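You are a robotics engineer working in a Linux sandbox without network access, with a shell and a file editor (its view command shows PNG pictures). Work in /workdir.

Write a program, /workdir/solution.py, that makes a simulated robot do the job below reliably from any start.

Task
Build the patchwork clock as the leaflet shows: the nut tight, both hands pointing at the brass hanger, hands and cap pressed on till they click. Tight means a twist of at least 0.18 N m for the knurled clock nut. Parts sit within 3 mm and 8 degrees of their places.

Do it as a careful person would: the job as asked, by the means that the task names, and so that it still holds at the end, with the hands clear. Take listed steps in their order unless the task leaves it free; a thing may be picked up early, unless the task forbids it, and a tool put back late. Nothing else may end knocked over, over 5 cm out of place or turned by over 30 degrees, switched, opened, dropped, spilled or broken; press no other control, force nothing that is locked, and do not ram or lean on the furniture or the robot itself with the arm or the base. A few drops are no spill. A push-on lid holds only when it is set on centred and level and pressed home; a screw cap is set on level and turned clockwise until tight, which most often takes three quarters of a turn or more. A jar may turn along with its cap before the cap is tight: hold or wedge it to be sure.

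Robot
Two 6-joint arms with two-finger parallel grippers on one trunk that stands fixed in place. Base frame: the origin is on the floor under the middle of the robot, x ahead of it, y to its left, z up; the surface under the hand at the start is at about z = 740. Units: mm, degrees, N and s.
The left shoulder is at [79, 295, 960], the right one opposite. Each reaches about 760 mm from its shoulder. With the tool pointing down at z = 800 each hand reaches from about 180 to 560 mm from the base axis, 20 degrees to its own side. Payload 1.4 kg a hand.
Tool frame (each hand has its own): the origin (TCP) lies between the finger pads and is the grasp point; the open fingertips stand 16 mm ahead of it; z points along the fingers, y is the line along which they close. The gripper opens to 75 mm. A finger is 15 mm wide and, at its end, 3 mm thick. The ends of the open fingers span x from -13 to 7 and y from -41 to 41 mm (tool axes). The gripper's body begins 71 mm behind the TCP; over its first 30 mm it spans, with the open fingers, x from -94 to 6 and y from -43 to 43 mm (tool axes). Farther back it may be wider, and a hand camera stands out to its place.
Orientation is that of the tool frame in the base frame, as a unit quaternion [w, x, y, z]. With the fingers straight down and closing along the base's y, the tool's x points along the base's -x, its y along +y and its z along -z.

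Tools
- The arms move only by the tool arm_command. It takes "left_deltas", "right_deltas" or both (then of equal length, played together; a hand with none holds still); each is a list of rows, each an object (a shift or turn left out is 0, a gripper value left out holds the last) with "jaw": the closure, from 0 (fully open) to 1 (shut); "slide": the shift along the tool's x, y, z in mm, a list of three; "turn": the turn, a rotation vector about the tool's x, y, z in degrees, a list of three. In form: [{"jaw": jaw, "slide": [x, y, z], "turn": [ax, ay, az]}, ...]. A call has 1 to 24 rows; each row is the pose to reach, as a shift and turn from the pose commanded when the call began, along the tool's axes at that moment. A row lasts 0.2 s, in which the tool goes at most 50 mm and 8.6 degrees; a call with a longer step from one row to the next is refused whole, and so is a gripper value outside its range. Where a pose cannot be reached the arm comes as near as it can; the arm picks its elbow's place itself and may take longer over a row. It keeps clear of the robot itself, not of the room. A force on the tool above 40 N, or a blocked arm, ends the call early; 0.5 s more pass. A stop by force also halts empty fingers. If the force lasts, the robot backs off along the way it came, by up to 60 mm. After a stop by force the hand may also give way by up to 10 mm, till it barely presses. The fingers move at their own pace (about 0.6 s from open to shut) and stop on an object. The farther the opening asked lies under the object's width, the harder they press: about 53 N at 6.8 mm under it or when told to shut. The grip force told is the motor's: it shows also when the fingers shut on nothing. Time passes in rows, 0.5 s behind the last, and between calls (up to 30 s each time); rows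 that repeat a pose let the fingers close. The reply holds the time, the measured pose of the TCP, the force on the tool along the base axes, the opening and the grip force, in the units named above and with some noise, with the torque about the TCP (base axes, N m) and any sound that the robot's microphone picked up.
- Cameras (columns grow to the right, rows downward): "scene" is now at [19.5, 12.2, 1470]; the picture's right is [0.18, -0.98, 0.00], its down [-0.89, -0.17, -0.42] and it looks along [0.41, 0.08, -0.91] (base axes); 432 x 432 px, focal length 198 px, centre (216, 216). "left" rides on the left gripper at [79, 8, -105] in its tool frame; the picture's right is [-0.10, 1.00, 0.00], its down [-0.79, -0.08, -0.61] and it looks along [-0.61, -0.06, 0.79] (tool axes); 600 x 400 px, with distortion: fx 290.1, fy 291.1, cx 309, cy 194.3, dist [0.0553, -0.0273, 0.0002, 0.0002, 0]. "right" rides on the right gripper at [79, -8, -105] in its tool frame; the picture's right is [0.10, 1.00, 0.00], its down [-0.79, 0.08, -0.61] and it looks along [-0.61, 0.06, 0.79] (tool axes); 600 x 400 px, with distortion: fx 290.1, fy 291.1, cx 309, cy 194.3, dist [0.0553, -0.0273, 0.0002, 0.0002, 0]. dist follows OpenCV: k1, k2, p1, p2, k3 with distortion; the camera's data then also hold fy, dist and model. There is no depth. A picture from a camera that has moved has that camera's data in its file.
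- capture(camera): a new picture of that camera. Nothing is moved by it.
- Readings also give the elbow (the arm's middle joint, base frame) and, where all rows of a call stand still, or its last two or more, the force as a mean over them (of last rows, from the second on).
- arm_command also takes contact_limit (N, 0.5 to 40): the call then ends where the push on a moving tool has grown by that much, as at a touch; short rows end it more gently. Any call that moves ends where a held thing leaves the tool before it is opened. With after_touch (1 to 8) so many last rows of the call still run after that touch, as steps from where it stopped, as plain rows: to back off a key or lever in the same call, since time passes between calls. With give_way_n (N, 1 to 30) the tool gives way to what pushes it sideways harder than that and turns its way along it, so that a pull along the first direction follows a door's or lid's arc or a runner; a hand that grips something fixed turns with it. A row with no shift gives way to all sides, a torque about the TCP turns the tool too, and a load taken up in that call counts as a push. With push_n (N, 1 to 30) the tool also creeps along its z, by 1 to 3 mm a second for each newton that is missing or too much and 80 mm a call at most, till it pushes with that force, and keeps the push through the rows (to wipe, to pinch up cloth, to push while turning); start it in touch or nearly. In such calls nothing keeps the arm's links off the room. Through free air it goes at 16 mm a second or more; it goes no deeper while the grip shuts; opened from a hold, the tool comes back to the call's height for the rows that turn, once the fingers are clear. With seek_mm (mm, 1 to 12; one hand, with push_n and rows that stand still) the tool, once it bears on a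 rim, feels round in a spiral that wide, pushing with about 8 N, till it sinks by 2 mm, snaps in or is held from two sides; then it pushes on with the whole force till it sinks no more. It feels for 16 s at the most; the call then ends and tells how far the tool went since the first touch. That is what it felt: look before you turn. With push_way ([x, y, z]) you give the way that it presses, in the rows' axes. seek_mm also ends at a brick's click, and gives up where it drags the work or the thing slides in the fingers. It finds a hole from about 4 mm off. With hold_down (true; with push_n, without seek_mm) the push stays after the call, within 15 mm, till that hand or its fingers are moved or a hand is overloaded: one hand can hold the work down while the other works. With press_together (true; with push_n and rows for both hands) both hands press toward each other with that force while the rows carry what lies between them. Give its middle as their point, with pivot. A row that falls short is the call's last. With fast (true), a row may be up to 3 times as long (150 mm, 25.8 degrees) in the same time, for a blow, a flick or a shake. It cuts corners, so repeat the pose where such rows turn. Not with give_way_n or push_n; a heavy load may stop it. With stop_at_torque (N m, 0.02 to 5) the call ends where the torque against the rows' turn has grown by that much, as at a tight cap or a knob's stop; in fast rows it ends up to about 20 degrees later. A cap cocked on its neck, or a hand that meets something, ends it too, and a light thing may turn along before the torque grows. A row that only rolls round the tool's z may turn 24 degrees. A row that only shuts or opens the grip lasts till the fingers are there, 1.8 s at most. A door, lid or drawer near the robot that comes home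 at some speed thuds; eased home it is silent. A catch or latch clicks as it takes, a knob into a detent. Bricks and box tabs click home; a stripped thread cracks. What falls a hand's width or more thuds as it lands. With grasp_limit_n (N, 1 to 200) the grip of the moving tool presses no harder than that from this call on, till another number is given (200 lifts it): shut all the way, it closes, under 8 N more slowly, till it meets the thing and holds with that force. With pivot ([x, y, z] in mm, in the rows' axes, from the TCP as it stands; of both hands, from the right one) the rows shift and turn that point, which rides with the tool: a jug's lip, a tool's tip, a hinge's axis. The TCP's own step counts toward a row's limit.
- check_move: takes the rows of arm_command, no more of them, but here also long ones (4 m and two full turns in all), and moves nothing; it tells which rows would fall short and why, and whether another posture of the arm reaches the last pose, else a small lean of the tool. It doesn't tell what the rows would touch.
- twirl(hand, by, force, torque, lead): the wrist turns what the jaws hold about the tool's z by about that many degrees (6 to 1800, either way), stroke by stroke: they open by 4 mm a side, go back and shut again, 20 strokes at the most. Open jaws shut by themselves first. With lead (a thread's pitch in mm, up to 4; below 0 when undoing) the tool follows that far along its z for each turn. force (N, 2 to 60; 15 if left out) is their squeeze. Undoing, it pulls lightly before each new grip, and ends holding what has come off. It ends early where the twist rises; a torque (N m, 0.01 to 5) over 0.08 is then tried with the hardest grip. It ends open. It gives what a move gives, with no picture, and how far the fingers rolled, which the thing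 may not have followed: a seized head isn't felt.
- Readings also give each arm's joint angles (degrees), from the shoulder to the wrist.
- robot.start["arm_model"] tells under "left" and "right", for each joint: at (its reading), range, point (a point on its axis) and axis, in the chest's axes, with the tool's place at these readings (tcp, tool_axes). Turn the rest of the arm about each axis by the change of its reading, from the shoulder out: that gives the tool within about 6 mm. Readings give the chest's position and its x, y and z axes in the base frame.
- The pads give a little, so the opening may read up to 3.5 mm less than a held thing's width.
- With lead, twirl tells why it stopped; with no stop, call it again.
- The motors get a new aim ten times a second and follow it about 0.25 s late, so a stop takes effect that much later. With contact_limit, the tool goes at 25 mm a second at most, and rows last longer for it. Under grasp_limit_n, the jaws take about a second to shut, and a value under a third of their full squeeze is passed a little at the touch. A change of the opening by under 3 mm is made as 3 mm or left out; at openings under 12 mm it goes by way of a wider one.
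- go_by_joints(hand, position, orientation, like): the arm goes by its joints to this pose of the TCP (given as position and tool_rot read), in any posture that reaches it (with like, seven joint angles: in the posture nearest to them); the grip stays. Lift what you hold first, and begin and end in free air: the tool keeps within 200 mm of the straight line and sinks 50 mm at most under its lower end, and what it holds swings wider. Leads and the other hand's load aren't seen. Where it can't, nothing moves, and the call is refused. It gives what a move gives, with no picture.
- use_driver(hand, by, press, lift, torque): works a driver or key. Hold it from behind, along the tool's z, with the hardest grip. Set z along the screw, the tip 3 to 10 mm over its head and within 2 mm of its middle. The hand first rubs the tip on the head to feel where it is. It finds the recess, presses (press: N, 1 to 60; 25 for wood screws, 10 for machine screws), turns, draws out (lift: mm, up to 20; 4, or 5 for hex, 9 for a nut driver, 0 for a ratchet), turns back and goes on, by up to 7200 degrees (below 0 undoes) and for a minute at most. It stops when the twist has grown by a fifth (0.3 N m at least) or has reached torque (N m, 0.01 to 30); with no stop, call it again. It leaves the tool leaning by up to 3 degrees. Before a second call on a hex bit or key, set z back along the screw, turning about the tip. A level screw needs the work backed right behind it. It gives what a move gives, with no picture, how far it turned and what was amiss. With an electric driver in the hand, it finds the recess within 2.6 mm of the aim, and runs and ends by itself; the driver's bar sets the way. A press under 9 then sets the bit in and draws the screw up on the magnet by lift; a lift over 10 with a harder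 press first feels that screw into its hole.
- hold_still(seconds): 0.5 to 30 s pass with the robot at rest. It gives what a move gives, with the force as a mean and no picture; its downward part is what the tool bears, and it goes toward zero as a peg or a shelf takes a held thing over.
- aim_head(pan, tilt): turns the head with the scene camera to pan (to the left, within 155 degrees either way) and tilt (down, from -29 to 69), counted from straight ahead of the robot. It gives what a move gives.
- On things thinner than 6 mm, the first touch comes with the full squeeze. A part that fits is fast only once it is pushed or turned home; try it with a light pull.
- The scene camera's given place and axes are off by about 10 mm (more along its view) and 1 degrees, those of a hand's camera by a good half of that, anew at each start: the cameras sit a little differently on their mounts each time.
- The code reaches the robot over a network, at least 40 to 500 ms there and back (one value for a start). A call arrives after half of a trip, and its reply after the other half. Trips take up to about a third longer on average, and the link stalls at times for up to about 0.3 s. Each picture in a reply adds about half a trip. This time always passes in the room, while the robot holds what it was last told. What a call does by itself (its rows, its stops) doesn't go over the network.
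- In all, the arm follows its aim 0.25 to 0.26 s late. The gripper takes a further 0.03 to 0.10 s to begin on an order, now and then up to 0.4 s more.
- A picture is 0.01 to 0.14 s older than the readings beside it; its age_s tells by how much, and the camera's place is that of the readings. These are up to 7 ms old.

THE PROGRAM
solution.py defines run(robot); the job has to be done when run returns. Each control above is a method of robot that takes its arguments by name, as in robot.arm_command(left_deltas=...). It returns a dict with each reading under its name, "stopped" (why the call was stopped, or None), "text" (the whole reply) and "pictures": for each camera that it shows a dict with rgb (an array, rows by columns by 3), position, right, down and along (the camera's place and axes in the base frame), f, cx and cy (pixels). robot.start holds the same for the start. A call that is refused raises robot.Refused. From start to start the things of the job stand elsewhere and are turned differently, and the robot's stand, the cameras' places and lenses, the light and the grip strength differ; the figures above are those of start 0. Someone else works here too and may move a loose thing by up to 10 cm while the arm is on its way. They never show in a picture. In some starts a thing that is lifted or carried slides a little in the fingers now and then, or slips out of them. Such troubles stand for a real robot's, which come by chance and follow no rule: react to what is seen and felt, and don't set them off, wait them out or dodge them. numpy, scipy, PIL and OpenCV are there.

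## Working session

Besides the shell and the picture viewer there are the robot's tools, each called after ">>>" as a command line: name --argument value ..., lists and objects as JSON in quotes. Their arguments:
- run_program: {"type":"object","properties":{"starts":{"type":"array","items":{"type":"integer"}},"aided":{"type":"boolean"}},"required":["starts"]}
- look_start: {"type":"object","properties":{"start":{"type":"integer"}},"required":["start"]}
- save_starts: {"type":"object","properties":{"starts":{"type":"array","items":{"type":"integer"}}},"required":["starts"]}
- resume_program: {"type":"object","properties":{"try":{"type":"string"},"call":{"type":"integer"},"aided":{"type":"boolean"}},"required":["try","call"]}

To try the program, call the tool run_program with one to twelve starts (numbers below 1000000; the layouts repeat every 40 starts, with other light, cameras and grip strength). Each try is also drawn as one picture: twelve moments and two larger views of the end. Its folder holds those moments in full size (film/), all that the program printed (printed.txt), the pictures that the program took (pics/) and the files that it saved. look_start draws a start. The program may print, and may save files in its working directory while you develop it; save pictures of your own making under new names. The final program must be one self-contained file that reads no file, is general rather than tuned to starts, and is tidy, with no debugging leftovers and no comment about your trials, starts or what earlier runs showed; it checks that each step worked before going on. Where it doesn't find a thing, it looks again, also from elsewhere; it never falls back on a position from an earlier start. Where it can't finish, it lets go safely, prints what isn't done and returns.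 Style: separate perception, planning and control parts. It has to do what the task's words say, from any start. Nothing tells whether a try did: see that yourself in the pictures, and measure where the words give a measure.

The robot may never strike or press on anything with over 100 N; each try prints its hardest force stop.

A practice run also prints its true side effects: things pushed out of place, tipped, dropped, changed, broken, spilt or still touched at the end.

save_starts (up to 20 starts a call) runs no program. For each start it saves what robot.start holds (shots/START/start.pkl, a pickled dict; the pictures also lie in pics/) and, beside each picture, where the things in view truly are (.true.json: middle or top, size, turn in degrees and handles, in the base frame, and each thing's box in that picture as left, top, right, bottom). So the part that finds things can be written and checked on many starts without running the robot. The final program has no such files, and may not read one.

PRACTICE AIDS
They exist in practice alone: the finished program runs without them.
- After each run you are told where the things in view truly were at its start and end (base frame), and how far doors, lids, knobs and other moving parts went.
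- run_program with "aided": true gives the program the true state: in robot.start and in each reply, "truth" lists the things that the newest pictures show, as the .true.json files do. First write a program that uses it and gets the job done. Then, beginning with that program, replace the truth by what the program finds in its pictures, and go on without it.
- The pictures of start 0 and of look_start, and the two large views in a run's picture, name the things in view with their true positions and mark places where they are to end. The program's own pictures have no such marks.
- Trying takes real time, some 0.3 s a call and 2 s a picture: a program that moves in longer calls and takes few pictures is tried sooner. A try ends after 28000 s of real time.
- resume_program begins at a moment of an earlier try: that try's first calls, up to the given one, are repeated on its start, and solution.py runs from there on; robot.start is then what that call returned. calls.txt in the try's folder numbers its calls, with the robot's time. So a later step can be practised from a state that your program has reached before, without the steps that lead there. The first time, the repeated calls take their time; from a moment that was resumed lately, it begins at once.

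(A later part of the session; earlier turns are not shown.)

```bash
cd /workdir && wc -l src/*.py && df -h . | tail -1 && cat src/f_task.py
```

```text
   211 src/a_geometry.py
   116 src/b_shapes.py
   640 src/c_perception.py
   551 src/d_planning.py
   305 src/e_control.py
   746 src/f_task.py
  2569 total
/dev/vda        252G   11G   71G  14% /


# ======================================================================== the job


class Hold:
    """A part in the fingers: its pose on the tool, and how surely its height there is known."""

    def __init__(self, arm, part, grip, pose, height_spread):
        self.arm, self.part, self.kind, self.grip = arm, part, part.kind, grip
        self.pose = self.expected = pose
        self.height_spread, self.width, self.agreement = height_spread, arm.opening, 0.0

    @property
    def is_empty(self):
        return self.arm.opening < 0.55 * self.width

    @property
    def where(self):
        return self.arm.tool @ self.pose

    def tool_for(self, pose):
        return pose @ self.pose.inverse()

    def correct_height(self, error):
        """Takes a height found by touch. The camera can only have erred along its line of sight."""
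        sight = self.pose.p - self.arm.mount.p
        self.pose = self.expected = self.pose.shifted(sight * error / (self.arm.tool.R[2] @ sight))
        self.height_spread = 0.25

    def fit(self, view, behind, start, spread, reaches):
        start = view.tool @ start
        closing, up = view.tool.R[:, 1], start.R[:, 2]
        axes = nearest_rotation(np.column_stack([np.cross(closing, up), closing, up]))
        return fit_part(view, self.kind, start, spread, behind, reaches, axes)

    def measure(self, view, behind=()):
        """Refits the part in the fingers, allowing for its having slid; behind: solids that may hide some of it."""
        spin = 0.1 if self.kind.is_round else 4
        fit = self.fit(view, behind, self.expected, [1.5, 0.6, self.height_spread, 0.7, 1.5, spin], (4, 3, 2))
        if fit.agreement < max(0.8 * self.agreement, 0.5):
            starts = [Pose([x, 0, z]) @ self.pose for x in (-5, 0, 5) for z in (0, 5)]
            slid = max((self.fit(view, behind, start, [4, 0.6, 3, 2, 8, 2 * spin], (9, 5, 3, 2)) for start in starts),
                       key=lambda f: f.agreement)
            if slid.agreement > fit.agreement + 0.1:
                fit, self.expected, self.height_spread = slid, view.tool.inverse() @ slid.pose, 1.5
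        if fit.agreement < 0.35:
            raise Trouble(f"the {self.kind.name} does not show in the fingers")
        self.pose, self.agreement = view.tool.inverse() @ fit.pose, max(fit.agreement, 0.9 * self.agreement)


class Builder:
    """Builds the clock step by step, checking each step in the hand cameras' pictures."""

    NUT_PRESS = 14.0                    # N; pressed down so hard, the plate does not turn along with the nut
    NUT_TWIST = 0.3                     # N m, well over what counts as tight
    GRIPPED_PUSH = 28                   # N; about here a part slides in the fingers
    HAND_SKEW = 8.0                     # degrees by which a hand may miss the hanger
    TURNS = 9                           # the most that are spent on one part
    LANDINGS = 4                        # how often a part is brought down on its seat before it is gripped anew

    def __init__(self, robot):
        self.arms = [Arm(robot, side) for side in ("left", "right")]
        self.scene = Scene()
        self.hold = None
        self.haven = None               # where the held part can be put back
        self.last_seen = None           # where to begin looking for a part that has gone missing

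    # ---------------------------------------------------------------- moving about

    def travel(self, arm, tool, opening=None):
        load = [filled(self.hold.pose(s), 3) for s in self.hold.kind.solids] if self.hold else []
        if not arm.in_step:
            arm.get_in_step()
        jaw = None if opening is None else 1 - opening / FULL_OPENING
        arm.follow(air_path(self.scene, arm, tool, load), jaw=jaw)

    def park(self, arm):
        home = Pose([250, -380 * arm.kin.sign, 930], TOOL_DOWN)
        if np.linalg.norm(arm.tool.p - home.p) > 25:
            self.travel(arm, home, FULL_OPENING)

    def use(self, arm):
        for other in self.arms:
            if other is not arm:
                self.park(other)
                other.in_step = False       # a stop of one arm resets the other's command too

    # ---------------------------------------------------------------- finding things

    def look_at(self, arm, target, distance):
        poses = view_poses(self.scene, arm, np.array(target, float), distance, 860)
        if not poses:
            return None
        self.use(arm)
        self.travel(arm, poses[0][0], FULL_OPENING)
        return arm.look()

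    def sweep(self, arm, shift=0.0):
        """Pictures of this arm's half of the table."""
        targets = [(x, 420) for x in (220, 350, 490, 660)] + [(x, 120) for x in (660, 490, 350, 220)]
        views = [self.look_at(arm, [x + shift, -arm.kin.sign * (y + shift), TABLE_HEIGHT], max(340, x - 200))
                 for x, y in targets]
        return [view for view in views if view]

    def take_stock(self):
        """Looks over the table, calibrates both arms on the plate and lists the parts."""
        scene, views, under_hands = self.scene, {}, [arm.tool.p for arm in self.arms]
        for arm in self.arms:
            views[arm] = self.sweep(arm)
            arm.white = np.median([table_colour(view.raw) for view in views[arm]], axis=0)
            arm.mount = fit_fingers(views[arm][:3], arm.mount)
            views[arm] = [View(v.picture, v.reading, v.tool, arm.mount, v.opening, arm.white) for v in views[arm]]
        for _ in range(3):
            if self.calibrate(views):
                break
            views = {arm: self.sweep(arm, 45) for arm in self.arms}
        else:
            raise Trouble("the plate is nowhere to be seen")
        self.list_parts([view for arm in self.arms for view in views[arm]], KINDS)
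        scene.spread = np.float32([*under_hands, *(part.pose.p for part in scene.loose), *scene.plate(PLATE_DISC)])[:, :2].copy()

    def calibrate(self, views):
        """Finds the plate in each arm's pictures and adds more of it; tells whether these agree on the arms' errors.

        The arm that looks first also looks last, so that it shows if the plate is moved in between.
        """
        scene, shots, sightings = self.scene, [], []
        found = [find_plate(view, [450, 0], 320) for arm in self.arms for view in views[arm]]
        if not any(found):
            return False
        scene.plate = max(filter(None, found), key=lambda fit: fit.points).pose
        for arm in self.arms[::-1]:
            poses = [pose for distance in (260, 330, 420, 500)
                     for pose in view_poses(scene, arm, scene.level_plate.p, distance, 870)[:25]]
            shots += [(arm, tool) for tool in varied(poses, 6, lambda tool, q: q * [2, 1, 1, 1, 1.5, 0.5])]
        for arm, tool in shots + shots[2:3]:
            self.use(arm)
            self.travel(arm, tool)
            views[arm].append(arm.look())
        for arm, view in ((arm, view) for arm in self.arms for view in views[arm]):
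            fit = find_plate(view, scene.plate.p, 130)
            if fit and fit.agreement > 0.6 and fit.visible > 0.5:
                fit.pose = nearest_hour(fit.pose, scene.plate.yaw)
                sightings.append((arm, view, fit))
        models, plate, agreeing = calibrate(self.arms, sightings)
        if (len(agreeing) < len(sightings) - 1 or any((abs(kin.offsets) > 7 * kin.OFFSET_SPREADS).any() for kin in models)
                or any(sum(arm is seen_by for seen_by, _, _ in agreeing) < 4 for arm in self.arms)
                or any(view is views[self.arms[-1]][-1] for _, view, _ in set(sightings) - set(agreeing))):
            return False
        hanger = sum(hanger_votes(view, fit.pose) for _, view, fit in agreeing).argmax()
        scene.plate = plate @ Pose(R=PETAL_SEATS[hanger].R)
        for arm, kin in zip(self.arms, models):
            arm.kin = kin
            for view in views[arm]:
                view.place(kin.forward(view.reading + kin.offsets), arm.mount)
        return True

    def list_parts(self, views, kinds):
        """Adds the likeliest sightings of these kinds to the loose parts, as many as are missing."""
        scene = self.scene
        for kind, pose in gather_sightings(views, kinds, scene.level_plate, scene.plate_solids()):
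            if scene.missing(kind) and all(flat_distance(pose.p, part.pose.p) > 20 for part in scene.loose):
                scene.loose.append(Part(kind, pose))

    def look_around(self, target, count=3):
        """Pictures of a place from several sides."""
        for arm in sorted(self.arms, key=lambda arm: flat_distance(arm.kin.base, target)):
            poses = [pose for distance in (270, 340, 430)
                     for pose in view_poses(self.scene, arm, target, distance, 860)[:30]]
            if len(poses) > 3:
                self.use(arm)
                views = []
                for tool in varied(poses, count, lambda tool, q: tool.R @ SIGHT_LINE):
                    self.travel(arm, tool, FULL_OPENING)
                    views.append(arm.look())
                return views
        return []

    def inspect(self, kind, place):
        """Looks closely around a place for missing parts of a kind, however they lie."""
        scene, views = self.scene, self.look_around(place)
        for pose in find_strays(views, kind, scene.alike(kind))[:scene.missing(kind)]:
            pose = right_side_up(views, kind, pose, UP if self.last_seen is None else self.last_seen.R[:, 2])
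            if pose.tilt < 20 and pose(kind.middle)[2] < TABLE_HEIGHT + kind.height / 2 + 3.5:
                pose = level_pose([*pose.p[:2], TABLE_HEIGHT], pose.yaw)
            seats = [seat for seat in scene.free_seats(kind) if np.linalg.norm(scene.plate(seat.p) - pose.p) < 7
                     and self.shows_seated(self.plate_sightings(views), kind, seat)]
            if seats:
                scene.built.append((kind, seats[0]))
            else:
                scene.loose.append(Part(kind, pose))
        self.list_parts(views, [kind])

    def search(self, kind):
        """Finds the missing parts of a kind: where something was last lost, on the plate, or anywhere else."""
        scene = self.scene
        for place in (self.last_seen, scene.level_plate):
            if scene.missing(kind) and place is not None:
                self.inspect(kind, np.array([*place.p[:2], TABLE_HEIGHT + 15]))
        self.last_seen = None
        for shift, arm in itertools.product((0, 45), self.arms):
            if scene.missing(kind):
                views = self.sweep(arm, shift)
                self.list_parts(views, [kind])
                for pose in find_strays(views, kind, scene.alike(kind))[:3]:
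                    if scene.missing(kind):
                        self.inspect(kind, pose.p)
        if not any(part.kind is kind for part in scene.loose) and scene.free_seats(kind):
            raise Trouble(f"the {kind.name} is nowhere to be seen")

    def review_plate(self):
        """Finds the plate anew and strikes off the parts that no longer sit on it."""
        scene = self.scene
        for _ in range(2):
            views = self.look_around(scene.level_plate.p)
            plate = plate_in_views(views, scene.plate, scene.built)
            if plate is None:
                continue
            before, scene.plate = scene.plate, plate
            if flat_distance(before.p, scene.plate.p) < 30:
                sightings = self.plate_sightings(views)
                for kind, seat in scene.doubtful():
                    if sightings and not self.shows_seated(sightings, kind, seat) and kind not in scene.fast:
                        scene.built.remove((kind, seat))
                        scene.skews.pop(kind, None)
                return
        raise Trouble("the plate is nowhere to be seen")

    def plate_sightings(self, views):
        """The pictures that show the plate, each with the plate's pose as seen in it."""
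        scene = self.scene
        fits = [refit_plate(view, scene.level_plate, scene.built) for view in views]
        return [(view, fit.pose) for view, fit in zip(views, fits) if fit.agreement > 0.5]

    def shows_seated(self, sightings, kind, seat):
        """Whether a sighting shows a part on its seat; for a petal, half of them must. Notes how well a hand points."""
        scene, skews = self.scene, []
        slack = 0 if kind.is_petal or kind in scene.fast else (FREE_DROPS[kind] - seat.p[2]) / 2
        for view, plate in sightings:
            pose = plate @ seat.raised(slack)
            seen = seated_pose(view, kind, pose, scene.screens(plate, kind, pose, view.camera.p))
            if seen is not None:
                skews.append(wrap(seen.yaw - pose.yaw))
        if skews and kind.is_hand:
            scene.skews[kind] = float(np.median(skews))
        return len(skews) >= max(kind.is_petal * len(sightings) / 2, 1)

    def check_seat(self, arm, kind, seat):
        """Makes sure, from above a part that the arm has just left, that it sits in its place."""
        view = arm.look()
        self.sight_plate(view)
        if not self.shows_seated([(view, self.scene.plate)], kind, seat) and kind not in self.scene.fast:
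            raise Trouble(f"the {kind.name} does not seem to sit in its place")

    def sight_part(self, arm, part):
        """Finds a part from the pose in which the arm hovers over it."""
        view, known = arm.look(), part.pose
        self.last_seen = known
        if part.on_table:
            fits = find_parts(view, part.kind, TABLE_HEIGHT, lambda p: flat_distance(p, known.p) < 130)
            fits = [fit for fit in fits if all(flat_distance(fit.pose.p, other.pose.p) > 20
                                               for other in self.scene.loose if other is not part)]
        else:
            fits = [fit_part(view, part.kind, known, [6, 6, 2, 5, 5, 6], (), (10, 6, 3, 2))]
            fits = [fit for fit in fits if fit.agreement > 0.35]
        if not fits:
            self.scene.loose.remove(part)
            raise Moved(f"the {part.kind.name} is no longer there")
        pose = min(fits, key=lambda fit: flat_distance(fit.pose.p, known.p)).pose
        if not part.on_table:
            part.pose, change = pose, known.step_to(pose)
            if np.linalg.norm(change[:3]) > 8 or np.linalg.norm(change[3:]) > 10:
                raise Moved(f"the {part.kind.name} has moved")
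            return pose
        part.pose = level_pose([*pose.p[:2], TABLE_HEIGHT], known.yaw if part.kind.is_round else pose.yaw)
        if shows_slot(view, part.kind, part.kind.overturned(pose)) > 0.5:
            part.pose = part.kind.overturned(part.pose)
            raise Moved(f"the {part.kind.name} lies upside down")
        if flat_distance(pose.p, known.p) > 15 or abs(wrap(part.pose.yaw - known.yaw)) > 8:
< truncated lines 290-423 >
...if flat_distance(other.p, seat.p) < 30]
        aim = target = mouth.shifted(sum((seat.p - other.p) / 20 + 2.5 * seat.R[:, 0] for other in neighbours))
        self.travel(arm, hold.tool_for((scene.plate @ aim).raised(18)))
        for _ in range(self.LANDINGS):
            self.observe(near=False)
            arm.line(hold.tool_for(scene.plate @ aim.raised(2.5)), 4, free=False)
            arm.sink(hold.pose(slot), scene.plate(mouth(slot))[2] - 4)
            if self.feel_for(search, slot, mouth(slot), depth, 5):
                break
            miss = scene.plate.inverse()(hold.where(slot)) - target(slot)
            if miss[2] > 4:
                aim = aim.shifted(-0.6 * miss * [1, 1, 0])
            arm.rise(14)
        else:
            raise Trouble(f"the {hold.kind.name} does not go onto its rib")
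        self.release(6)
        scene.built.append((hold.kind, seat))
        self.check_seat(arm, hold.kind, seat)

    def aim_at_shaft(self, stance):
        """Brings the held part to just over the tip of the shaft."""
        hold, arm, scene = self.hold, self.hold.arm, self.scene
        turn = scene.level_plate.R.T @ stance.pose.R
        self.travel(arm, hold.tool_for(scene.plate @ Pose(UP * (SHAFT_HEIGHT + 17), turn)))
        self.observe(near=False)
        for height in (9, 3):
            arm.line(hold.tool_for(scene.plate @ Pose(UP * (SHAFT_HEIGHT + height), turn)), 3, free=height > 5)
            self.observe()

    def thread_on(self):
        """Takes the held part down over each step of the shaft that its hole fits; tells whether it got to the end."""
        kind = self.hold.kind
        clearances = {top: kind.hole - radius for radius, top in SHAFT_STEPS if radius < kind.hole}
        for _ in range(len(clearances) + 2):
            rest = self.lower(centring=self.height_held() > min(clearances) - 1)
            level = min([*clearances, FREE_DROPS[kind]], key=lambda level: abs(level - rest))
            if level not in clearances:
                self.sight_plate(self.hold.arm.look())
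                return self.height_held() < level + 3 and flat_distance(self.hold.where.p, self.scene.plate(UP * rest)) < 3.5
            if not self.feel_for(Search(max(clearances[level], 0.35), 1.8), np.zeros(3), UP * level, 3.0, 10):
                break
        return False

    def lower(self, centring):
        """Takes the held part down along the shaft until it rests on something; gives its height over the plate."""
        hold, plate = self.hold, self.scene.plate
        while True:
            here = plate.inverse()(hold.where.p)
            shift = -6 * UP - centring * here * [1, 1, 0]
            hold.arm.line(hold.arm.tool.shifted(plate.R @ shift), 1.6, free=False)
            if self.height_held() > here[2] - 1.5:
                return self.height_held()

    def fit_on_shaft(self, seat, stance):
        hold, arm, scene, kind = self.hold, self.hold.arm, self.scene, self.hold.kind
        arm.sounds = ""
        for _ in range(self.LANDINGS):
            self.aim_at_shaft(stance)
            if self.thread_on() or arm.heard_click:
                break
            arm.rise(SHAFT_HEIGHT + 12 - self.height_held())
        else:
            raise Trouble(f"the {kind.name} does not go down the shaft")
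        for _ in range(3 * kind.is_hand):
            skew = wrap(hold.where.yaw - scene.plate.yaw)
            if abs(skew) < 2 or arm.heard_click:
                break
            arm.twist(hold.pose.p, -skew, 2)
            self.sight_plate(arm.look(), near=True)
        if kind is NUT:
            arm.twist(hold.pose.p, -40, 8)
        elif kind is not MEDALLION and self.push_till_click(arm, hold.pose.p, self.GRIPPED_PUSH):
            scene.fast.add(kind)
        self.release()
        scene.built.append((kind, seat))
        self.check_seat(arm, kind, seat)

    @staticmethod
    def push_till_click(arm, point, most):
        """Presses a point of the tool down harder and harder, up to so many N; tells whether something clicked."""
        try:
            for force in range(8, most + 1, 5):
                if not arm.heard_click:
                    arm.press(point, -force * UP)
            arm.let_up(point)
        except Stopped:
            arm.get_in_step()
        return arm.heard_click

    def press_on(self, kind):
        """Presses a part that sits on the shaft home with both fingertips."""
        scene = self.scene
        stance = plan_press(scene, self.arms, kind)
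        if stance is None:
            raise Trouble(f"the {kind.name} is out of reach")
        arm, start = stance.arm, scene.level_plate.inverse() @ stance.tool
        tips = stance.tool.inverse()(stance.pose(UP * kind.height))
        self.use(arm)
        self.travel(arm, (scene.plate @ start).raised(HOVER), stance.grip.span)
        self.sight_plate(arm.look())
        for height in (22, 8):
            arm.line((scene.plate @ start).raised(height), 3)
            self.sight_plate(arm.look(), near=True)
            arm.poise(tips, scene.plate(start(tips)), (height - 3, height + 3), 0.8)
        arm.sink(tips, scene.plate(start(tips))[2] - 2)
        arm.sounds = ""
        clicked = self.push_till_click(arm, tips, HARDEST_PUSH)
        arm.rise(HOVER)
        if not clicked:
            raise Trouble(f"the {kind.name} does not click")
        scene.fast.add(kind)
        arm.open(32)
        self.check_seat(arm, kind, SEATS[kind][0])

    def reach_down(self, stance, opening):
        """Takes the open fingers down to a stance at the shaft."""
        arm, scene = stance.arm, self.scene
        on_plate = scene.level_plate.inverse() @ stance.tool
        self.use(arm)
        self.travel(arm, (scene.plate @ on_plate).raised(HOVER + 8), opening)
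        self.sight_plate(arm.look())
        arm.line((scene.plate @ on_plate).raised(2), 4)

    def grip_on_shaft(self, stance, force):
        """Centres the open fingers on the shaft and shuts them; gives the gripped thing's middle on the tool."""
        arm, scene = stance.arm, self.scene
        self.sight_plate(arm.look(), near=True)
        place = scene.plate(UP * (stance.pose.p[2] - FACE_HEIGHT))
        arm.poise(stance.grip.tool.inverse().p, place, (-1.2, 1.0), 2.0)
        arm.squeeze(force)
        if abs(arm.opening - stance.grip.span + 1.2) > 3:
            raise Trouble("the fingers missed their hold at the shaft")
        return arm.tool.inverse()(place) * [1, 0, 1]

    @staticmethod
    def let_go(arm, opening, height=HOVER):
        arm.relax()
        arm.open(opening)
        arm.rise(height)

    def set_hand(self, kind):
        """Turns a hand that sits loosely on the shaft until it points at the hanger."""
        scene, seat = self.scene, SEATS[kind][0]
        found = seat_stances(scene, self.arms, kind, seat @ level_pose(UP, scene.skews[kind]))
        if not found:
            raise Trouble(f"the {kind.name} is out of reach")
        arm = found[0].arm
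        self.reach_down(found[0], 32)
        middle = self.grip_on_shaft(found[0], 200)
        arm.twist(middle, -scene.skews[kind], 2)
        self.let_go(arm, 32)
        self.check_seat(arm, kind, seat)

    def snug_up(self, arm, middle):
        """Turns the gripped nut on by a few degrees at a time; tells whether it resists as a tight one does."""
        arm.press(middle, -self.NUT_PRESS * UP)
        for _ in range(5):
            if arm.kin.margin(arm.q) < 8:
                break
            arm.twist(middle, -7, self.NUT_PRESS)
            if arm.twist_felt > self.NUT_TWIST:
                return arm.opening > 2 * NUT.radius - 4.5
        return False

    def tighten(self):
        """Turns the nut stroke by stroke, pressing the plate onto the table, until it is tight."""
        scene = self.scene
        stance, stroke = plan_strokes(scene, self.arms)
        if stance is None:
            raise Trouble("the nut is out of reach")
        arm, start = stance.arm, stance.tool
        self.reach_down(stance, 40)
        for _ in range(3000 // stroke):
            middle = self.grip_on_shaft(stance, 200)
            arm.press(middle, -self.NUT_PRESS * UP)
            try:
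                arm.twist(middle, -stroke, self.NUT_PRESS, stop_at_torque=0.2)
            except Stopped:
                arm.get_in_step()
                if self.snug_up(arm, middle):
                    break
            arm.relax()
            arm.open(40)
            start = start.shifted(scene.plate(UP * NUT_GRIP_HEIGHT) - start(middle))
            arm.twist(middle, (bearing(start.R[:, 1]) - bearing(arm.tool.R[:, 1]) + 60) % 360 - 60, end=start)
        else:
            raise Trouble("the nut does not go tight")
        scene.fast.add(NUT)
        self.let_go(arm, 40)

    def slide_plate(self, place):
        """Takes the plate by its middle and slides it over the table."""
        scene = self.scene
        stance = plan_slide(scene, self.arms, place)
        if stance is None:
            raise Trouble("the plate is out of reach")
        arm, span = stance.arm, stance.grip.span
        self.reach_down(stance, min(span + 26, FULL_OPENING))
        self.grip_on_shaft(stance, 30)
        held, shift = arm.tool.inverse() @ scene.plate, (place - scene.plate.p) * [1, 1, 0]
        arm.line(arm.tool.shifted(shift * (1 + 5 / np.linalg.norm(shift))), 4, free=False)
        scene.plate = arm.tool @ held
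        self.let_go(arm, span + 18, HOVER + 8)
        self.review_plate()

    def height_held(self):
        return (self.scene.plate.inverse() @ self.hold.where).p[2]

    def plan(self, kind, seats):
        """The best next carry that the robot's own body is not in the way of."""
        scene = self.scene
        while True:
            plan = plan_carry(scene, self.arms, [part for part in scene.loose if part.kind is kind], seats)
            if plan is None:
                self.last_seen = next(part.pose for part in scene.loose if part.kind is kind)
                scene.loose = [part for part in scene.loose if part.kind is not kind]
                raise Trouble(f"the {kind.name} is out of reach")
            self.use(plan.start.arm)
            blocked = [s for s in (plan.start, plan.end) if s.cramp
                       and not s.arm.can_reach([s.hover, s.tool.raised(18), s.tool.shifted([-4, 0, -3])], s.grip.opening)]
            if not blocked:
                return plan
            scene.blocked += blocked

    def carry(self, kind):
        """Takes a part of this kind to its seat, or to a place from which that can be done."""
        if self.scene.missing(kind):
            self.search(kind)
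            if not self.scene.free_seats(kind):
                return
        self.carry_out(self.plan(kind, self.scene.free_seats(kind)))

    def carry_out(self, plan):
        self.haven = plan.start.pose if plan.part.on_table else plan.end.pose
        self.scene.setbacks.append(plan.start)
        self.pick(plan.part, plan.start)
        self.scene.setbacks[-1] = plan.end
        if plan.seat is None:
            self.set_down(plan.end.pose, blindly=not plan.part.on_table or plan.end.pose.tilt > 1)
        elif plan.part.kind.is_petal:
            self.fit_petal(plan.seat, plan.end)
        else:
            self.fit_on_shaft(plan.seat, plan.end)
        self.scene.setbacks.pop()

    def make_room(self):
        """Does one thing toward a better place for the plate, if it needs one; tells whether it did."""
        scene = self.scene
        place, in_the_way = plan_shift(scene, self.arms)
        if place is None:
            return False
        for part in in_the_way:
            plan = plan_righting(scene, part, pick_stances(scene, self.arms, part), [place])
            if plan:
                self.carry_out(plan)
                return True
        self.slide_plate(place)
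        return True

    def free_hands(self):
        """Backs both hands out of whatever they were doing; a part still held goes back onto the table."""
        for arm in self.arms:
            if not arm.in_step:
                arm.get_in_step()
            hold = self.hold if self.hold and self.hold.arm is arm else None
            if hold and not hold.is_empty:
                arm.rise(max(FACE_HEIGHT + SHAFT_HEIGHT + 8 - hold.where.p[2], 10) if not hold.kind.is_petal else 15)
                self.set_down(self.haven, blindly=True)
            elif hold:
                self.last_seen, self.hold = hold.where, None
            if arm.tool(FINGERTIP)[2] < FACE_HEIGHT + SHAFT_HEIGHT + 10:
                if arm.opening < FULL_OPENING - 5:
                    arm.open(arm.opening + 6)
                arm.rise(HOVER)

    def work_on(self, kind, turn):
        """Does the next thing toward finishing a step. A hand can't be turned once it has clicked home."""
        if self.scene.free_seats(kind):
            if not self.make_room():
                self.carry(kind)
        elif kind is NUT:
            self.tighten()
        elif abs(self.scene.skews.get(kind, 0)) > min(3.5 + 0.5 * turn, self.HAND_SKEW - 1):
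            self.set_hand(kind)
        else:
            self.press_on(kind)

    def build(self):
        """Works on the first unfinished step until all are done, sorting things out after each setback."""
        scene, turns, in_doubt = self.scene, dict.fromkeys(KINDS, 0), False
        while scene.unfinished():
            kind = scene.unfinished()[0]
            turns[kind] += 1
            if turns[kind] > self.TURNS * kind.count:
                raise Trouble(f"there is no headway with the {kind.name}")
            try:
                if in_doubt:
                    self.free_hands()
                    self.review_plate()
                    in_doubt = False
                if scene.unfinished()[:1] == [kind]:
                    self.work_on(kind, turns[kind])
                in_doubt = kind.is_petal and MEDALLION in scene.unfinished()[:1]
            except Trouble as trouble:
                print(f"{trouble}; trying again")
                in_doubt = in_doubt or not isinstance(trouble, Moved)

    def report(self):
        left = [f"fitting the {kind.name}" for kind in self.scene.unfinished()]
        left += [f"pointing the {kind.name}" for kind, skew in self.scene.skews.items() if abs(skew) > self.HAND_SKEW]
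        return "not done: " + ", ".join(left) if left else "the clock is built"

    def withdraw(self):
        """Leaves both hands empty and clear of the work."""
        for _ in range(3):
            try:
                self.free_hands()
                for arm in self.arms:
                    self.park(arm)
                return
            except Trouble as trouble:
                print(trouble)


def run(robot):
    builder = Builder(robot)
    try:
        builder.take_stock()
        builder.build()
    except Trouble as trouble:
        print(f"stopping: {trouble}")
    builder.withdraw()
    print(builder.report())
```

```bash
cd /workdir && cat src/e_control.py
```

```text
# ======================================================================== control


class Trouble(Exception):
    """A step did not go as planned."""


class Stopped(Trouble):
    """The robot ended a move early."""


class Moved(Trouble):
    """A loose part is not where it was seen."""


class Arm:
    """One arm, driven joint by joint so that friction and springiness can be made up for."""

    FRICTION = np.array([0.4, 0.33, 0.33, 0.65, 0.7, 0.62])     # degrees by which an unloaded joint trails its command
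    LINK_MASSES = np.array([1.0, 1.0, 1.2])                     # kg: upper arm, forearm and hand
    STIFFNESS = np.array([80.0, 80, 80, 10, 10, 10])            # N m per radian
    LEAST_STEP = np.array([0.55, 0.7, 0.8, 0.65, 0.6, 0.6])     # the least by which each is sure to break loose
    YIELD = 0.2                                                 # mm for each N that the readings sink beyond the fingers
    PLAY = 0.12                                                 # degrees lost between a motor and its link
    BASE, SHOULDER, PITCH = TRIMMERS = [0, 1, 3]                # the joints that make the fine moves

    def __init__(self, robot, side):
        self.robot, self.side, self.kin = robot, side, Kinematics(side)
        self.sounds = ""
        self.note(robot.start)
        picture = robot.start["pictures"][side]
        axes = nearest_rotation(np.column_stack([picture["right"], picture["down"], picture["along"]]))
        self.mount = self.kin.as_read(self.reading).inverse() @ Pose(picture["position"], axes)
        self.white = table_colour(picture["rgb"])
        self.command = self.reading.copy()
        self.in_step = False                                    # whether self.command is known to be the robot's
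        self.way = np.zeros(6)                                  # the way each joint was last driven
        self.bias = np.zeros(6)                                 # command less reading where a joint is slack
        self.lag = np.zeros(6)                                  # how much more than its friction it trails in a move
        self.step_lag = np.full(6, -0.05)                       # and in a short step

    def note(self, reply):
        """Takes the readings of a reply; the joint angles are refined by the finer reading of the tool's pose."""
        side, kin = self.side, self.kin
        q = kin.joints_from_reading(reply[side + "_joint angles"])
        error = kin.as_read(q).step_to(Pose(reply[side + "_position"], from_quaternion(reply[side + "_tool_rot"])))
        weight = np.repeat([10.0, 20.0], 3)
        rows = np.vstack([kin.jacobian(q) * weight[:, None], 25 * np.eye(6)])
        self.reading = q + np.linalg.lstsq(rows, np.r_[error * weight, np.zeros(6)], rcond=None)[0]
        self.opening = float(np.clip(reply[side + "_grip_width"], 0, FULL_OPENING))
        self.force = np.array(reply.get(side + "_mean force", reply[side + "_wrist_force"]))
        self.torque = np.array(reply[side + "_ft_torque"])
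        self.sounds += reply.get("text", "")

    @property
    def q(self):
        return self.reading + self.kin.offsets

    @property
    def tool(self):
        return self.kin.forward(self.q)

    @property
    def slack(self):
        """The command under which no joint pushes either way."""
        return self.reading + self.bias

    @property
    def twist_felt(self):
        """The clockwise twist (N m) beyond the last joint's friction: the lesser of two ways to reckon it."""
        spring = np.radians(self.command - self.slack)[5] * self.STIFFNESS[5]
        return min(spring, self.torque[2]) - np.radians(self.FRICTION[5]) * self.STIFFNESS[5]

    @property
    def heard_click(self):
        return "snap" in self.sounds or "click" in self.sounds

    def friction(self, q=None):
        """Degrees by which each joint trails its command; the shoulder and the elbow the more, the more they bear."""
        tool, points, axes = self.kin.chain(self.q if q is None else q)
        middles = (points[[1, 2, 4]] + [points[2], points[3], tool.p]) / 2
        moments = [self.LINK_MASSES[j - 1:] @ np.cross(axes[j], middles[j - 1:] - points[j])[:, 2] for j in (1, 2)]
        return self.FRICTION + np.r_[0, 0.0012 * np.abs(moments), 0, 0, 0]

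    def look(self):
        reply = self.robot.capture(camera=self.side)
        self.sounds += reply["text"]
        return View(reply["pictures"][self.side], self.reading, self.tool, self.mount, self.opening, self.white)

    @staticmethod
    def row(change):
        return {"slide": change.p.tolist(), "turn": to_rotvec(change.R).tolist()}

    def rows_through(self, commands):
        """The commands, with as many between them as keep each row within the robot's limits."""
        kin, rows = self.kin, [self.command]
        for command in np.clip(commands, kin.low - [0, 0, 6, 1, 1, 1], kin.high + 1):
            for count in itertools.count(int((abs(command - rows[-1]) / [8, 8, 8, 6, 6, 8]).max()) + 1):
                between = np.linspace(rows[-1], command, count + 1)
                poses = [kin.forward(q) for q in between]
                steps = np.array([a.step_to(b) for a, b in zip(poses, poses[1:])]).reshape(-1, 2, 3)
                if (np.linalg.norm(steps, axis=2) < [43, 7.7]).all():
                    break
            rows += list(between[1:])
        return rows[1:]

    def send(self, commands, jaw=None, **options):
        """Plays joint commands as rows of tool poses."""
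        while len(commands):
            commands, origin = self.rows_through(commands), self.kin.as_read(self.command).inverse()
            rows, commands = commands[:24], commands[24:]
            deltas = [self.row(origin @ self.kin.as_read(row)) for row in rows]
            if jaw is not None:
                deltas[0]["jaw"] = float(jaw)
            try:
                reply = self.robot.arm_command(**{self.side + "_deltas": deltas}, **options)
            except self.robot.Refused as refusal:
                raise Trouble(f"a move of the {self.side} arm was refused: {refusal}")
            self.note(reply)
            self.command = rows[-1]
            if reply["stopped"]:
                self.command, self.way, self.in_step = self.slack, np.zeros(6), False
                raise Stopped(f"the {self.side} arm stopped: {reply['stopped']}")
            if "out of reach" in reply["text"]:
                self.get_in_step()
            if "leant on" in reply["text"]:
                raise Trouble(f"the {self.side} arm has touched something")

    def can_reach(self, tools, opening):
        """Asks the robot whether its body leaves the way clear to these poses, coming from farther out."""
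        origin = self.kin.as_read(self.command).inverse()
        way = [Pose([340, tools[0].p[1], 900], tools[0].R), *tools]
        rows = [self.row(origin @ self.kin.as_read(self.kin.inverse(tool) - self.kin.offsets)) for tool in way]
        rows[0]["jaw"] = 1 - opening / FULL_OPENING
        return "robot's body" not in self.robot.check_move(**{self.side + "_deltas": rows})["text"]

    def get_in_step(self):
        """Gives the arm an absolute command for where it stands, so that its command is known again."""
        command = np.clip(self.slack, self.kin.low + 1, self.kin.high - 1)
        pose = self.kin.as_read(command)
        try:
            self.note(self.robot.go_by_joints(hand=self.side, position=pose.p.tolist(), orientation=to_quaternion(pose.R),
                                              like=self.kin.reading_from_joints(command)))
        except self.robot.Refused:
            command = self.command
        self.command, self.way, self.in_step = command, np.zeros(6), True

    def lead(self, path):
        """Commands, a row for each joint waypoint, that lead each joint by its friction and the wrist by a row."""
        at, commands = self.reading, []
        first = command = np.clip(self.command, self.slack - self.friction(), self.slack + self.friction())
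        for q in path:
            goal = q - self.kin.offsets
            moves = abs(goal - at) > 0.08
            self.way = np.where(moves, np.sign(goal - at), self.way)
            at = np.where(moves, goal, at)
            command = np.where(moves, goal + self.bias + self.way * (self.friction(q) + self.lag), command)
            commands.append(command)
        commands = np.array([first] + commands)
        commands[:-1, 3:] = commands[1:, 3:]
        return list(commands)

    def learn(self, lag, error, gain):
        """Shares the error of each driven joint out between its bias and its lag."""
        self.bias[:] = np.clip(self.bias + gain / 2 * error, -0.5, 0.5)
        lag[:] = np.clip(lag + gain / 2 * self.way * error, -0.35, 0.35)

    def follow(self, path, rest=3, jaw=None, learning=True):
        before, commands = self.reading, self.lead(path)
        self.send(commands + commands[-1:] * rest, jaw)
        if rest >= 3 and learning:
            error = np.clip(self.command - self.slack - self.way * (self.friction() + self.lag), -0.4, 0.4)
            self.learn(self.lag, error * ((self.reading - before) * self.way > 0.5), 0.3)

    def line(self, goal, step=5.0, free=True):
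        """Takes the tool straight to a pose, by so many millimetres a row; free: whether it is sure to touch nothing."""
        start = self.tool
        change = start.step_to(goal)
        turns = self.kin.nearest(goal, FINGERTIP) - self.q
        count = int(max(np.linalg.norm(change[:3]), 4 * abs(turns[:5]).max(), abs(turns[5])) / step) + 1
        self.follow([self.kin.nearest(start.nudged(change * share), FINGERTIP)
                     for share in np.linspace(0, 1, count + 1)[1:]], learning=free)

    def relax(self):
        self.send([self.slack] * 2)
        self.way = np.zeros(6)

    def rise(self, height, rest=3):
        """Lets go of any push and goes straight up, gently at first."""
        start = self.tool
        heights = [h for h in (1, 2.5, 5, 8) if h < height] + list(np.arange(12, height, 7)) + [height]
        path = [self.kin.nearest(start.raised(h), FINGERTIP) for h in heights]
        self.relax()
        self.follow(path, rest)

    def step(self, turns, ways):
        """Turns joints a little, each arriving the given way, if need be after backing off. The rest stay slack."""
        slack, goal, friction = self.slack, self.reading + turns, self.friction()
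        run_up = np.maximum(self.LEAST_STEP - turns * ways, 0)
        backs = (run_up > 0) & (ways != 0)
        backs[self.SHOULDER] &= ways[self.SHOULDER] > 0
        away = slack - backs * ways * (np.maximum(run_up, self.LEAST_STEP) + friction + self.lag)
        there = slack + turns + ways * (friction + self.step_lag)
        self.send([away] * (2 if backs.any() else 1) + [there] * 4 + [slack + turns])
        self.way = ways
        self.learn(self.step_lag, np.clip(goal - self.reading, -0.3, 0.3) * abs(ways), 0.4)

    def trims(self, point, place):
        """The turns of the trimming joints that take a point on the tool to a place, and the shift by each degree."""
        here, turns = self.tool(point), np.zeros(6)
        rates = self.kin.jacobian(self.q, here)[:3]
        turns[self.TRIMMERS] = np.linalg.solve(rates[:, self.TRIMMERS], place - here)
        return turns, rates

    def misses(self, point, place):
        """For each joint, its share in how far a point on the tool would miss a place if the shoulder lowered it."""
        turns, rates = self.trims(point, place)
        lowering = rates[:, self.SHOULDER] / rates[2, self.SHOULDER]
        return abs(turns) * np.linalg.norm(rates - np.outer(lowering, rates[2]), axis=0)

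    def poise(self, point, place, gaps, tolerance, retreat=UP):
        """Hovers so that the shoulder alone will land a point of the tool on a place.

        gaps: the least and the greatest height over it; retreat: the way in which there is room to back off.
        """
        learnt = self.bias.copy(), self.step_lag.copy()
        for leeway in [0] * 6 + [0.3, 0.3, 0.6, 1, 1.5]:
            turns, rates = self.trims(point, place)
            drop = -rates[2, self.SHOULDER]
            gap, ways = turns[self.SHOULDER] * drop, np.zeros(6)
            if gaps[0] - leeway <= gap <= gaps[1] + leeway:
                ways = np.where(np.asarray(retreat) @ rates > 0, -1.0, 1.0)
                ways *= self.misses(point, place) > tolerance + leeway
                if not ways.any():
                    return
            else:
                turns[self.SHOULDER] -= np.mean(gaps) / drop
                ways[self.SHOULDER] = np.sign(turns[self.SHOULDER])
            self.step(turns * abs(ways), ways)
        self.bias, self.step_lag = learnt
        raise Trouble(f"something is in the way of the {self.side} hand")

    def sink(self, point, height):
        """Lowers a point on the tool to a height, or against what stops it, by the shoulder alone."""
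        here, start = self.tool(point), self.slack
        self.way = np.eye(6)[self.SHOULDER]
        start += self.way * (self.friction() + self.lag)
        goal = start + self.way * (height - here[2]) / self.kin.jacobian(self.q, here)[2, self.SHOULDER]
        self.send(list(np.linspace(start, goal, int(abs(height - here[2]) / 3) + 2)) + [goal] * 2)

    def wind_up(self, point, force, torque=(0, 0, 0), q=None):
        """By how much each joint's command must lead for a point on the tool to push (N) and twist (N m) so hard."""
        q = self.q if q is None else q
        J = self.kin.jacobian(q, self.kin.forward(q)(point))
        return np.degrees((np.degrees(J[:3].T @ force) / 1000 + J[3:].T @ torque) / self.STIFFNESS)

    def ease_to(self, goal, rows=3):
        self.send(list(np.linspace(self.command, goal, rows + 1)[1:]) + [goal] * 2)

    def drag(self, point, shift, pull):
        """Slides a point of the tool over what it rests on, pressing lightly, against a friction of so many N."""
        turns, _ = self.trims(point, self.tool(point) + shift)
        self.way = np.sign(turns)
        self.way[self.SHOULDER] = -1 if turns[self.SHOULDER] < -0.15 else 1
        turns[[self.BASE, self.PITCH]] += self.PLAY * self.way[[self.BASE, self.PITCH]]
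        resting = self.slack + self.wind_up(point, -2.0 * UP)
        eased = resting - self.friction() * np.eye(6)[self.SHOULDER]
        goal = (resting + turns + self.wind_up(point, pull * shift / np.linalg.norm(shift))
                + self.way * (self.friction() + self.lag))
        self.send([eased] + list(np.linspace(eased, goal, 4)) + [goal] * 2)

    def wiggle(self, point, push):
        """Presses a point of the tool down and sways it round, so that what has caught in a mouth slides in."""
        self.way = np.eye(6)[self.SHOULDER]
        pressing = self.slack + self.wind_up(point, -push * UP) + self.way * self.friction()
        sways = np.array([self.wind_up(point, 2.0 * rot_z(angle)[:, 0]) for angle in range(0, 480, 60)])
        driven = [self.BASE, self.PITCH]
        sways[:, driven] *= 1 + self.FRICTION[driven] / abs(sways[:, driven]).max(0)
        self.send([(self.command + pressing) / 2, pressing, *(pressing + sways), pressing, pressing])

    def press(self, point, force, torque=(0, 0, 0), rows=3):
        spring = self.wind_up(point, force, torque)
        self.way = np.sign(spring) * (abs(spring) > 0.3)
        self.ease_to(self.slack + spring + np.clip(spring, -0.5, 0.5) * [0, 1, 1, 0, 0, 0], rows)

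    def let_up(self, point):
        """Takes a hard push off gradually."""
        self.press(point, -3 * UP, rows=6)

    def twist(self, point, angle, push=0.0, end=None, **options):
        """Turns the tool about the upright through a point on it, which pushes down; end: the pose to arrive in."""
        end = end or self.tool.swung(point, angle)
        path = [self.kin.nearest(end.swung(point, -left), point)
                for left in np.linspace(angle, 0, int(abs(angle) / 7) + 2)[1:]]
        commands = [command + self.wind_up(point, -push * UP, q=q)
                    for command, q in zip(self.lead(path), [self.q] + path)]
        self.send(commands + commands[-1:] * 2, **options)

    def open(self, opening):
        self.send([self.command] * 2, 1 - min(opening, FULL_OPENING) / FULL_OPENING)

    def squeeze(self, force):
        self.send([self.command] * 4, 1, grasp_limit_n=force)
```

```bash
cd /workdir && sed -n 286,428p src/f_task.py
```

```text
        scene = self.scene
        others = self.hold.kind.at(view.tool @ self.hold.pose) if self.hold else []
        fits = []
        if near:
            fits.append(fit_plate(view, scene.plate, [2, 2, 1.5, 0.3, 0.3, 0.5], scene.built, others, (5, 3, 2)))
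        if not fits or fits[0].agreement < 0.7:
            fits.append(refit_plate(view, scene.level_plate, scene.built, others))
        fit = max(fits, key=lambda fit: fit.agreement)
        if fit.agreement < 0.5 or fit.points < 40:
            raise Trouble("the plate is not where it was")
        scene.plate = fit.pose

    def observe(self, near=True):
        """One picture for both the held part and the plate."""
        hold, view = self.hold, self.hold.arm.look()
        self.sight_plate(view, near)
        hold.measure(view, self.scene.screens(self.scene.plate, hold.kind, hold.where, view.camera.p))

    # ---------------------------------------------------------------- taking up and setting down

    def straddle(self, arm, kind, pose, on_part, tips):
        """Lands the open fingertips on the table, centred on a small part, and gives that part's pose."""
        for _ in range(3):
            goal = (pose @ on_part).raised(-tips)(FINGERTIP)
            arm.poise(FINGERTIP, goal, (1.0, 5.0), 0.7)
            arm.sink(FINGERTIP, goal[2] - 4)
            view = arm.look()
            table = arm.tool(np.vstack(finger_points(PAD_OUTLINE, arm.opening)))[:, 2].min()
            start = Pose(view.on_plane(view.project(pose.p), table)[0], pose.R)
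            fit = fit_part(view, kind, start, [2, 2, 0.1, 0.3, 0.3, 0.1 if kind.is_round else 2], (), (5, 3, 2))
            pose = fit.pose if fit.agreement > 0.45 else start
            miss = arm.tool.inverse()((pose @ on_part).raised(-tips)(FINGERTIP))
            if abs(miss[0]) < 1.2:
                break
        return pose

    def pick(self, part, stance):
        arm, grip, kind = stance.arm, stance.grip, part.kind
        on_part = part.pose.inverse() @ stance.tool
        self.use(arm)
        self.travel(arm, stance.hover, grip.opening)
        pose = self.sight_part(arm, part)
        tool = pose @ on_part
        away = UP - tool.R[:, 1] * tool.R[2, 1]
        rise = np.vstack(kind.at(pose))[:, 2].max() + 6 - tool(PAD_OUTLINE)[:, 2].min()
        arm.line(tool.shifted(away * max(rise, kind.height + 4)), 7)
        fit = fit_part(arm.look(), kind, pose, [3, 3, kind.depth_spread, 0.3, 0.3, 0.1 if kind.is_round else 3], (), (8, 4, 2))
        if fit.visible > 0.5:
            if fit.agreement < (0.45 if part.on_table else 0.25):
                raise Moved(f"the {kind.name} has moved")
            pose = fit.pose
        tool = pose @ on_part
        arm.line(tool.shifted(6 * away), 3)
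        self.scene.loose.remove(part)
        by_touch = part.on_table and not kind.is_petal
        if by_touch:
            pose = self.straddle(arm, kind, pose, on_part, grip.tips)
        else:
            arm.poise(FINGERTIP, tool(FINGERTIP), (-1.0, 1.0), 1.0)
        arm.squeeze(20 if kind.is_petal or kind is MEDALLION else 200)
        if not grip.span - (5 if grip.exact else 22) < arm.opening < grip.span + (2 if grip.exact else 12):
            raise Trouble(f"the fingers missed the {kind.name}")
        held = arm.tool.inverse() @ pose
        held.p[1] = on_part.inverse().p[1]
        self.hold = Hold(arm, part, grip, held, 0.25 if by_touch else 1.0)
        if fit.visible > 0.8 and part.on_table and not by_touch:
            self.hold.measure(arm.look())
            self.hold.expected = self.hold.pose
        arm.rise(24, 1)

    def release(self, gap=8.0):
        hold, self.hold = self.hold, None
        self.last_seen = hold.where
        hold.arm.relax()
        hold.arm.open(hold.width + gap)
        hold.arm.rise(HOVER)

    def set_down(self, pose, blindly=False):
        """Puts the held part on the table. Unless it was seen to sit well in the fingers, it must be found anew."""
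        hold, arm = self.hold, self.hold.arm
        self.travel(arm, hold.tool_for(pose.raised(24)))
        if not blindly:
            hold.measure(arm.look())
        arm.line(hold.tool_for(pose.raised(5 if blindly else 3)))
        arm.sink(hold.pose.p, pose.p[2] - 5)
        if not blindly:
            self.scene.loose.append(Part(hold.kind, level_pose([*hold.where.p[:2], TABLE_HEIGHT], hold.where.yaw)))
        self.release(12)

    # ---------------------------------------------------------------- fitting parts

    def feel_for(self, search, point, mouth, depth, strokes):
        """Slides a point of the held part to and fro on a rim; tells whether it sank into the mouth beside it.

        mouth: where on the plate that seems to be; depth: how far the part can sink there.
        """
        hold, arm, scene = self.hold, self.hold.arm, self.scene
        push, corrections = (5.5, (0, 1.5)) if hold.kind.is_petal else (7.5, (-1, 1))

        def offset():
            return scene.plate.inverse()(hold.where(point)) - mouth

        search.start = None
        for count in range(strokes + 1):
            if count:
                handy = scene.plate.R.T @ np.cross(UP, hold.where(point) - arm.kin.base)
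                shift = search.next_stroke(offset(), handy / np.linalg.norm(handy))
                arm.drag(hold.pose(point), scene.plate.R[:, :2] @ shift, search.pull)
            arm.wiggle(hold.pose(point), push)
            if offset()[2] + arm.YIELD * push < -0.7 * depth - 0.5:
                return True
            if hold.kind.is_petal:
                self.observe()
            else:
                self.sight_plate(arm.look(), near=True)
            if not -0.5 * depth < offset()[2] < 4:
                return offset()[2] < 0
            if not count:
                hold.correct_height(np.clip(-offset()[2], *corrections))
        return False

    def fit_petal(self, seat, stance):
        """Lands the held petal a little to the side of its neighbours, and feels for its rib from there."""
        hold, arm, scene = self.hold, self.hold.arm, self.scene
        held_seat = scene.level_plate.inverse() @ stance.pose
        slot = np.array([-6.8 if held_seat.tilt > 1 else 3.7, 0, 0])
        depth = RIB_HEIGHT - held_seat(slot)[2]
        mouth, search = held_seat.raised(depth), Search(0.4, 2.0)
        neighbours = [other for _, other in scene.built if flat_distance(other.p, seat.p) < 30]
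        aim = target = mouth.shifted(sum((seat.p - other.p) / 20 + 2.5 * seat.R[:, 0] for other in neighbours))
        self.travel(arm, hold.tool_for((scene.plate @ aim).raised(18)))
        for _ in range(self.LANDINGS):
            self.observe(near=False)
            arm.line(hold.tool_for(scene.plate @ aim.raised(2.5)), 4, free=False)
            arm.sink(hold.pose(slot), scene.plate(mouth(slot))[2] - 4)
            if self.feel_for(search, slot, mouth(slot), depth, 5):
                break
            miss = scene.plate.inverse()(hold.where(slot)) - target(slot)
            if miss[2] > 4:
                aim = aim.shifted(-0.6 * miss * [1, 1, 0])
            arm.rise(14)
        else:
            raise Trouble(f"the {hold.kind.name} does not go onto its rib")
```

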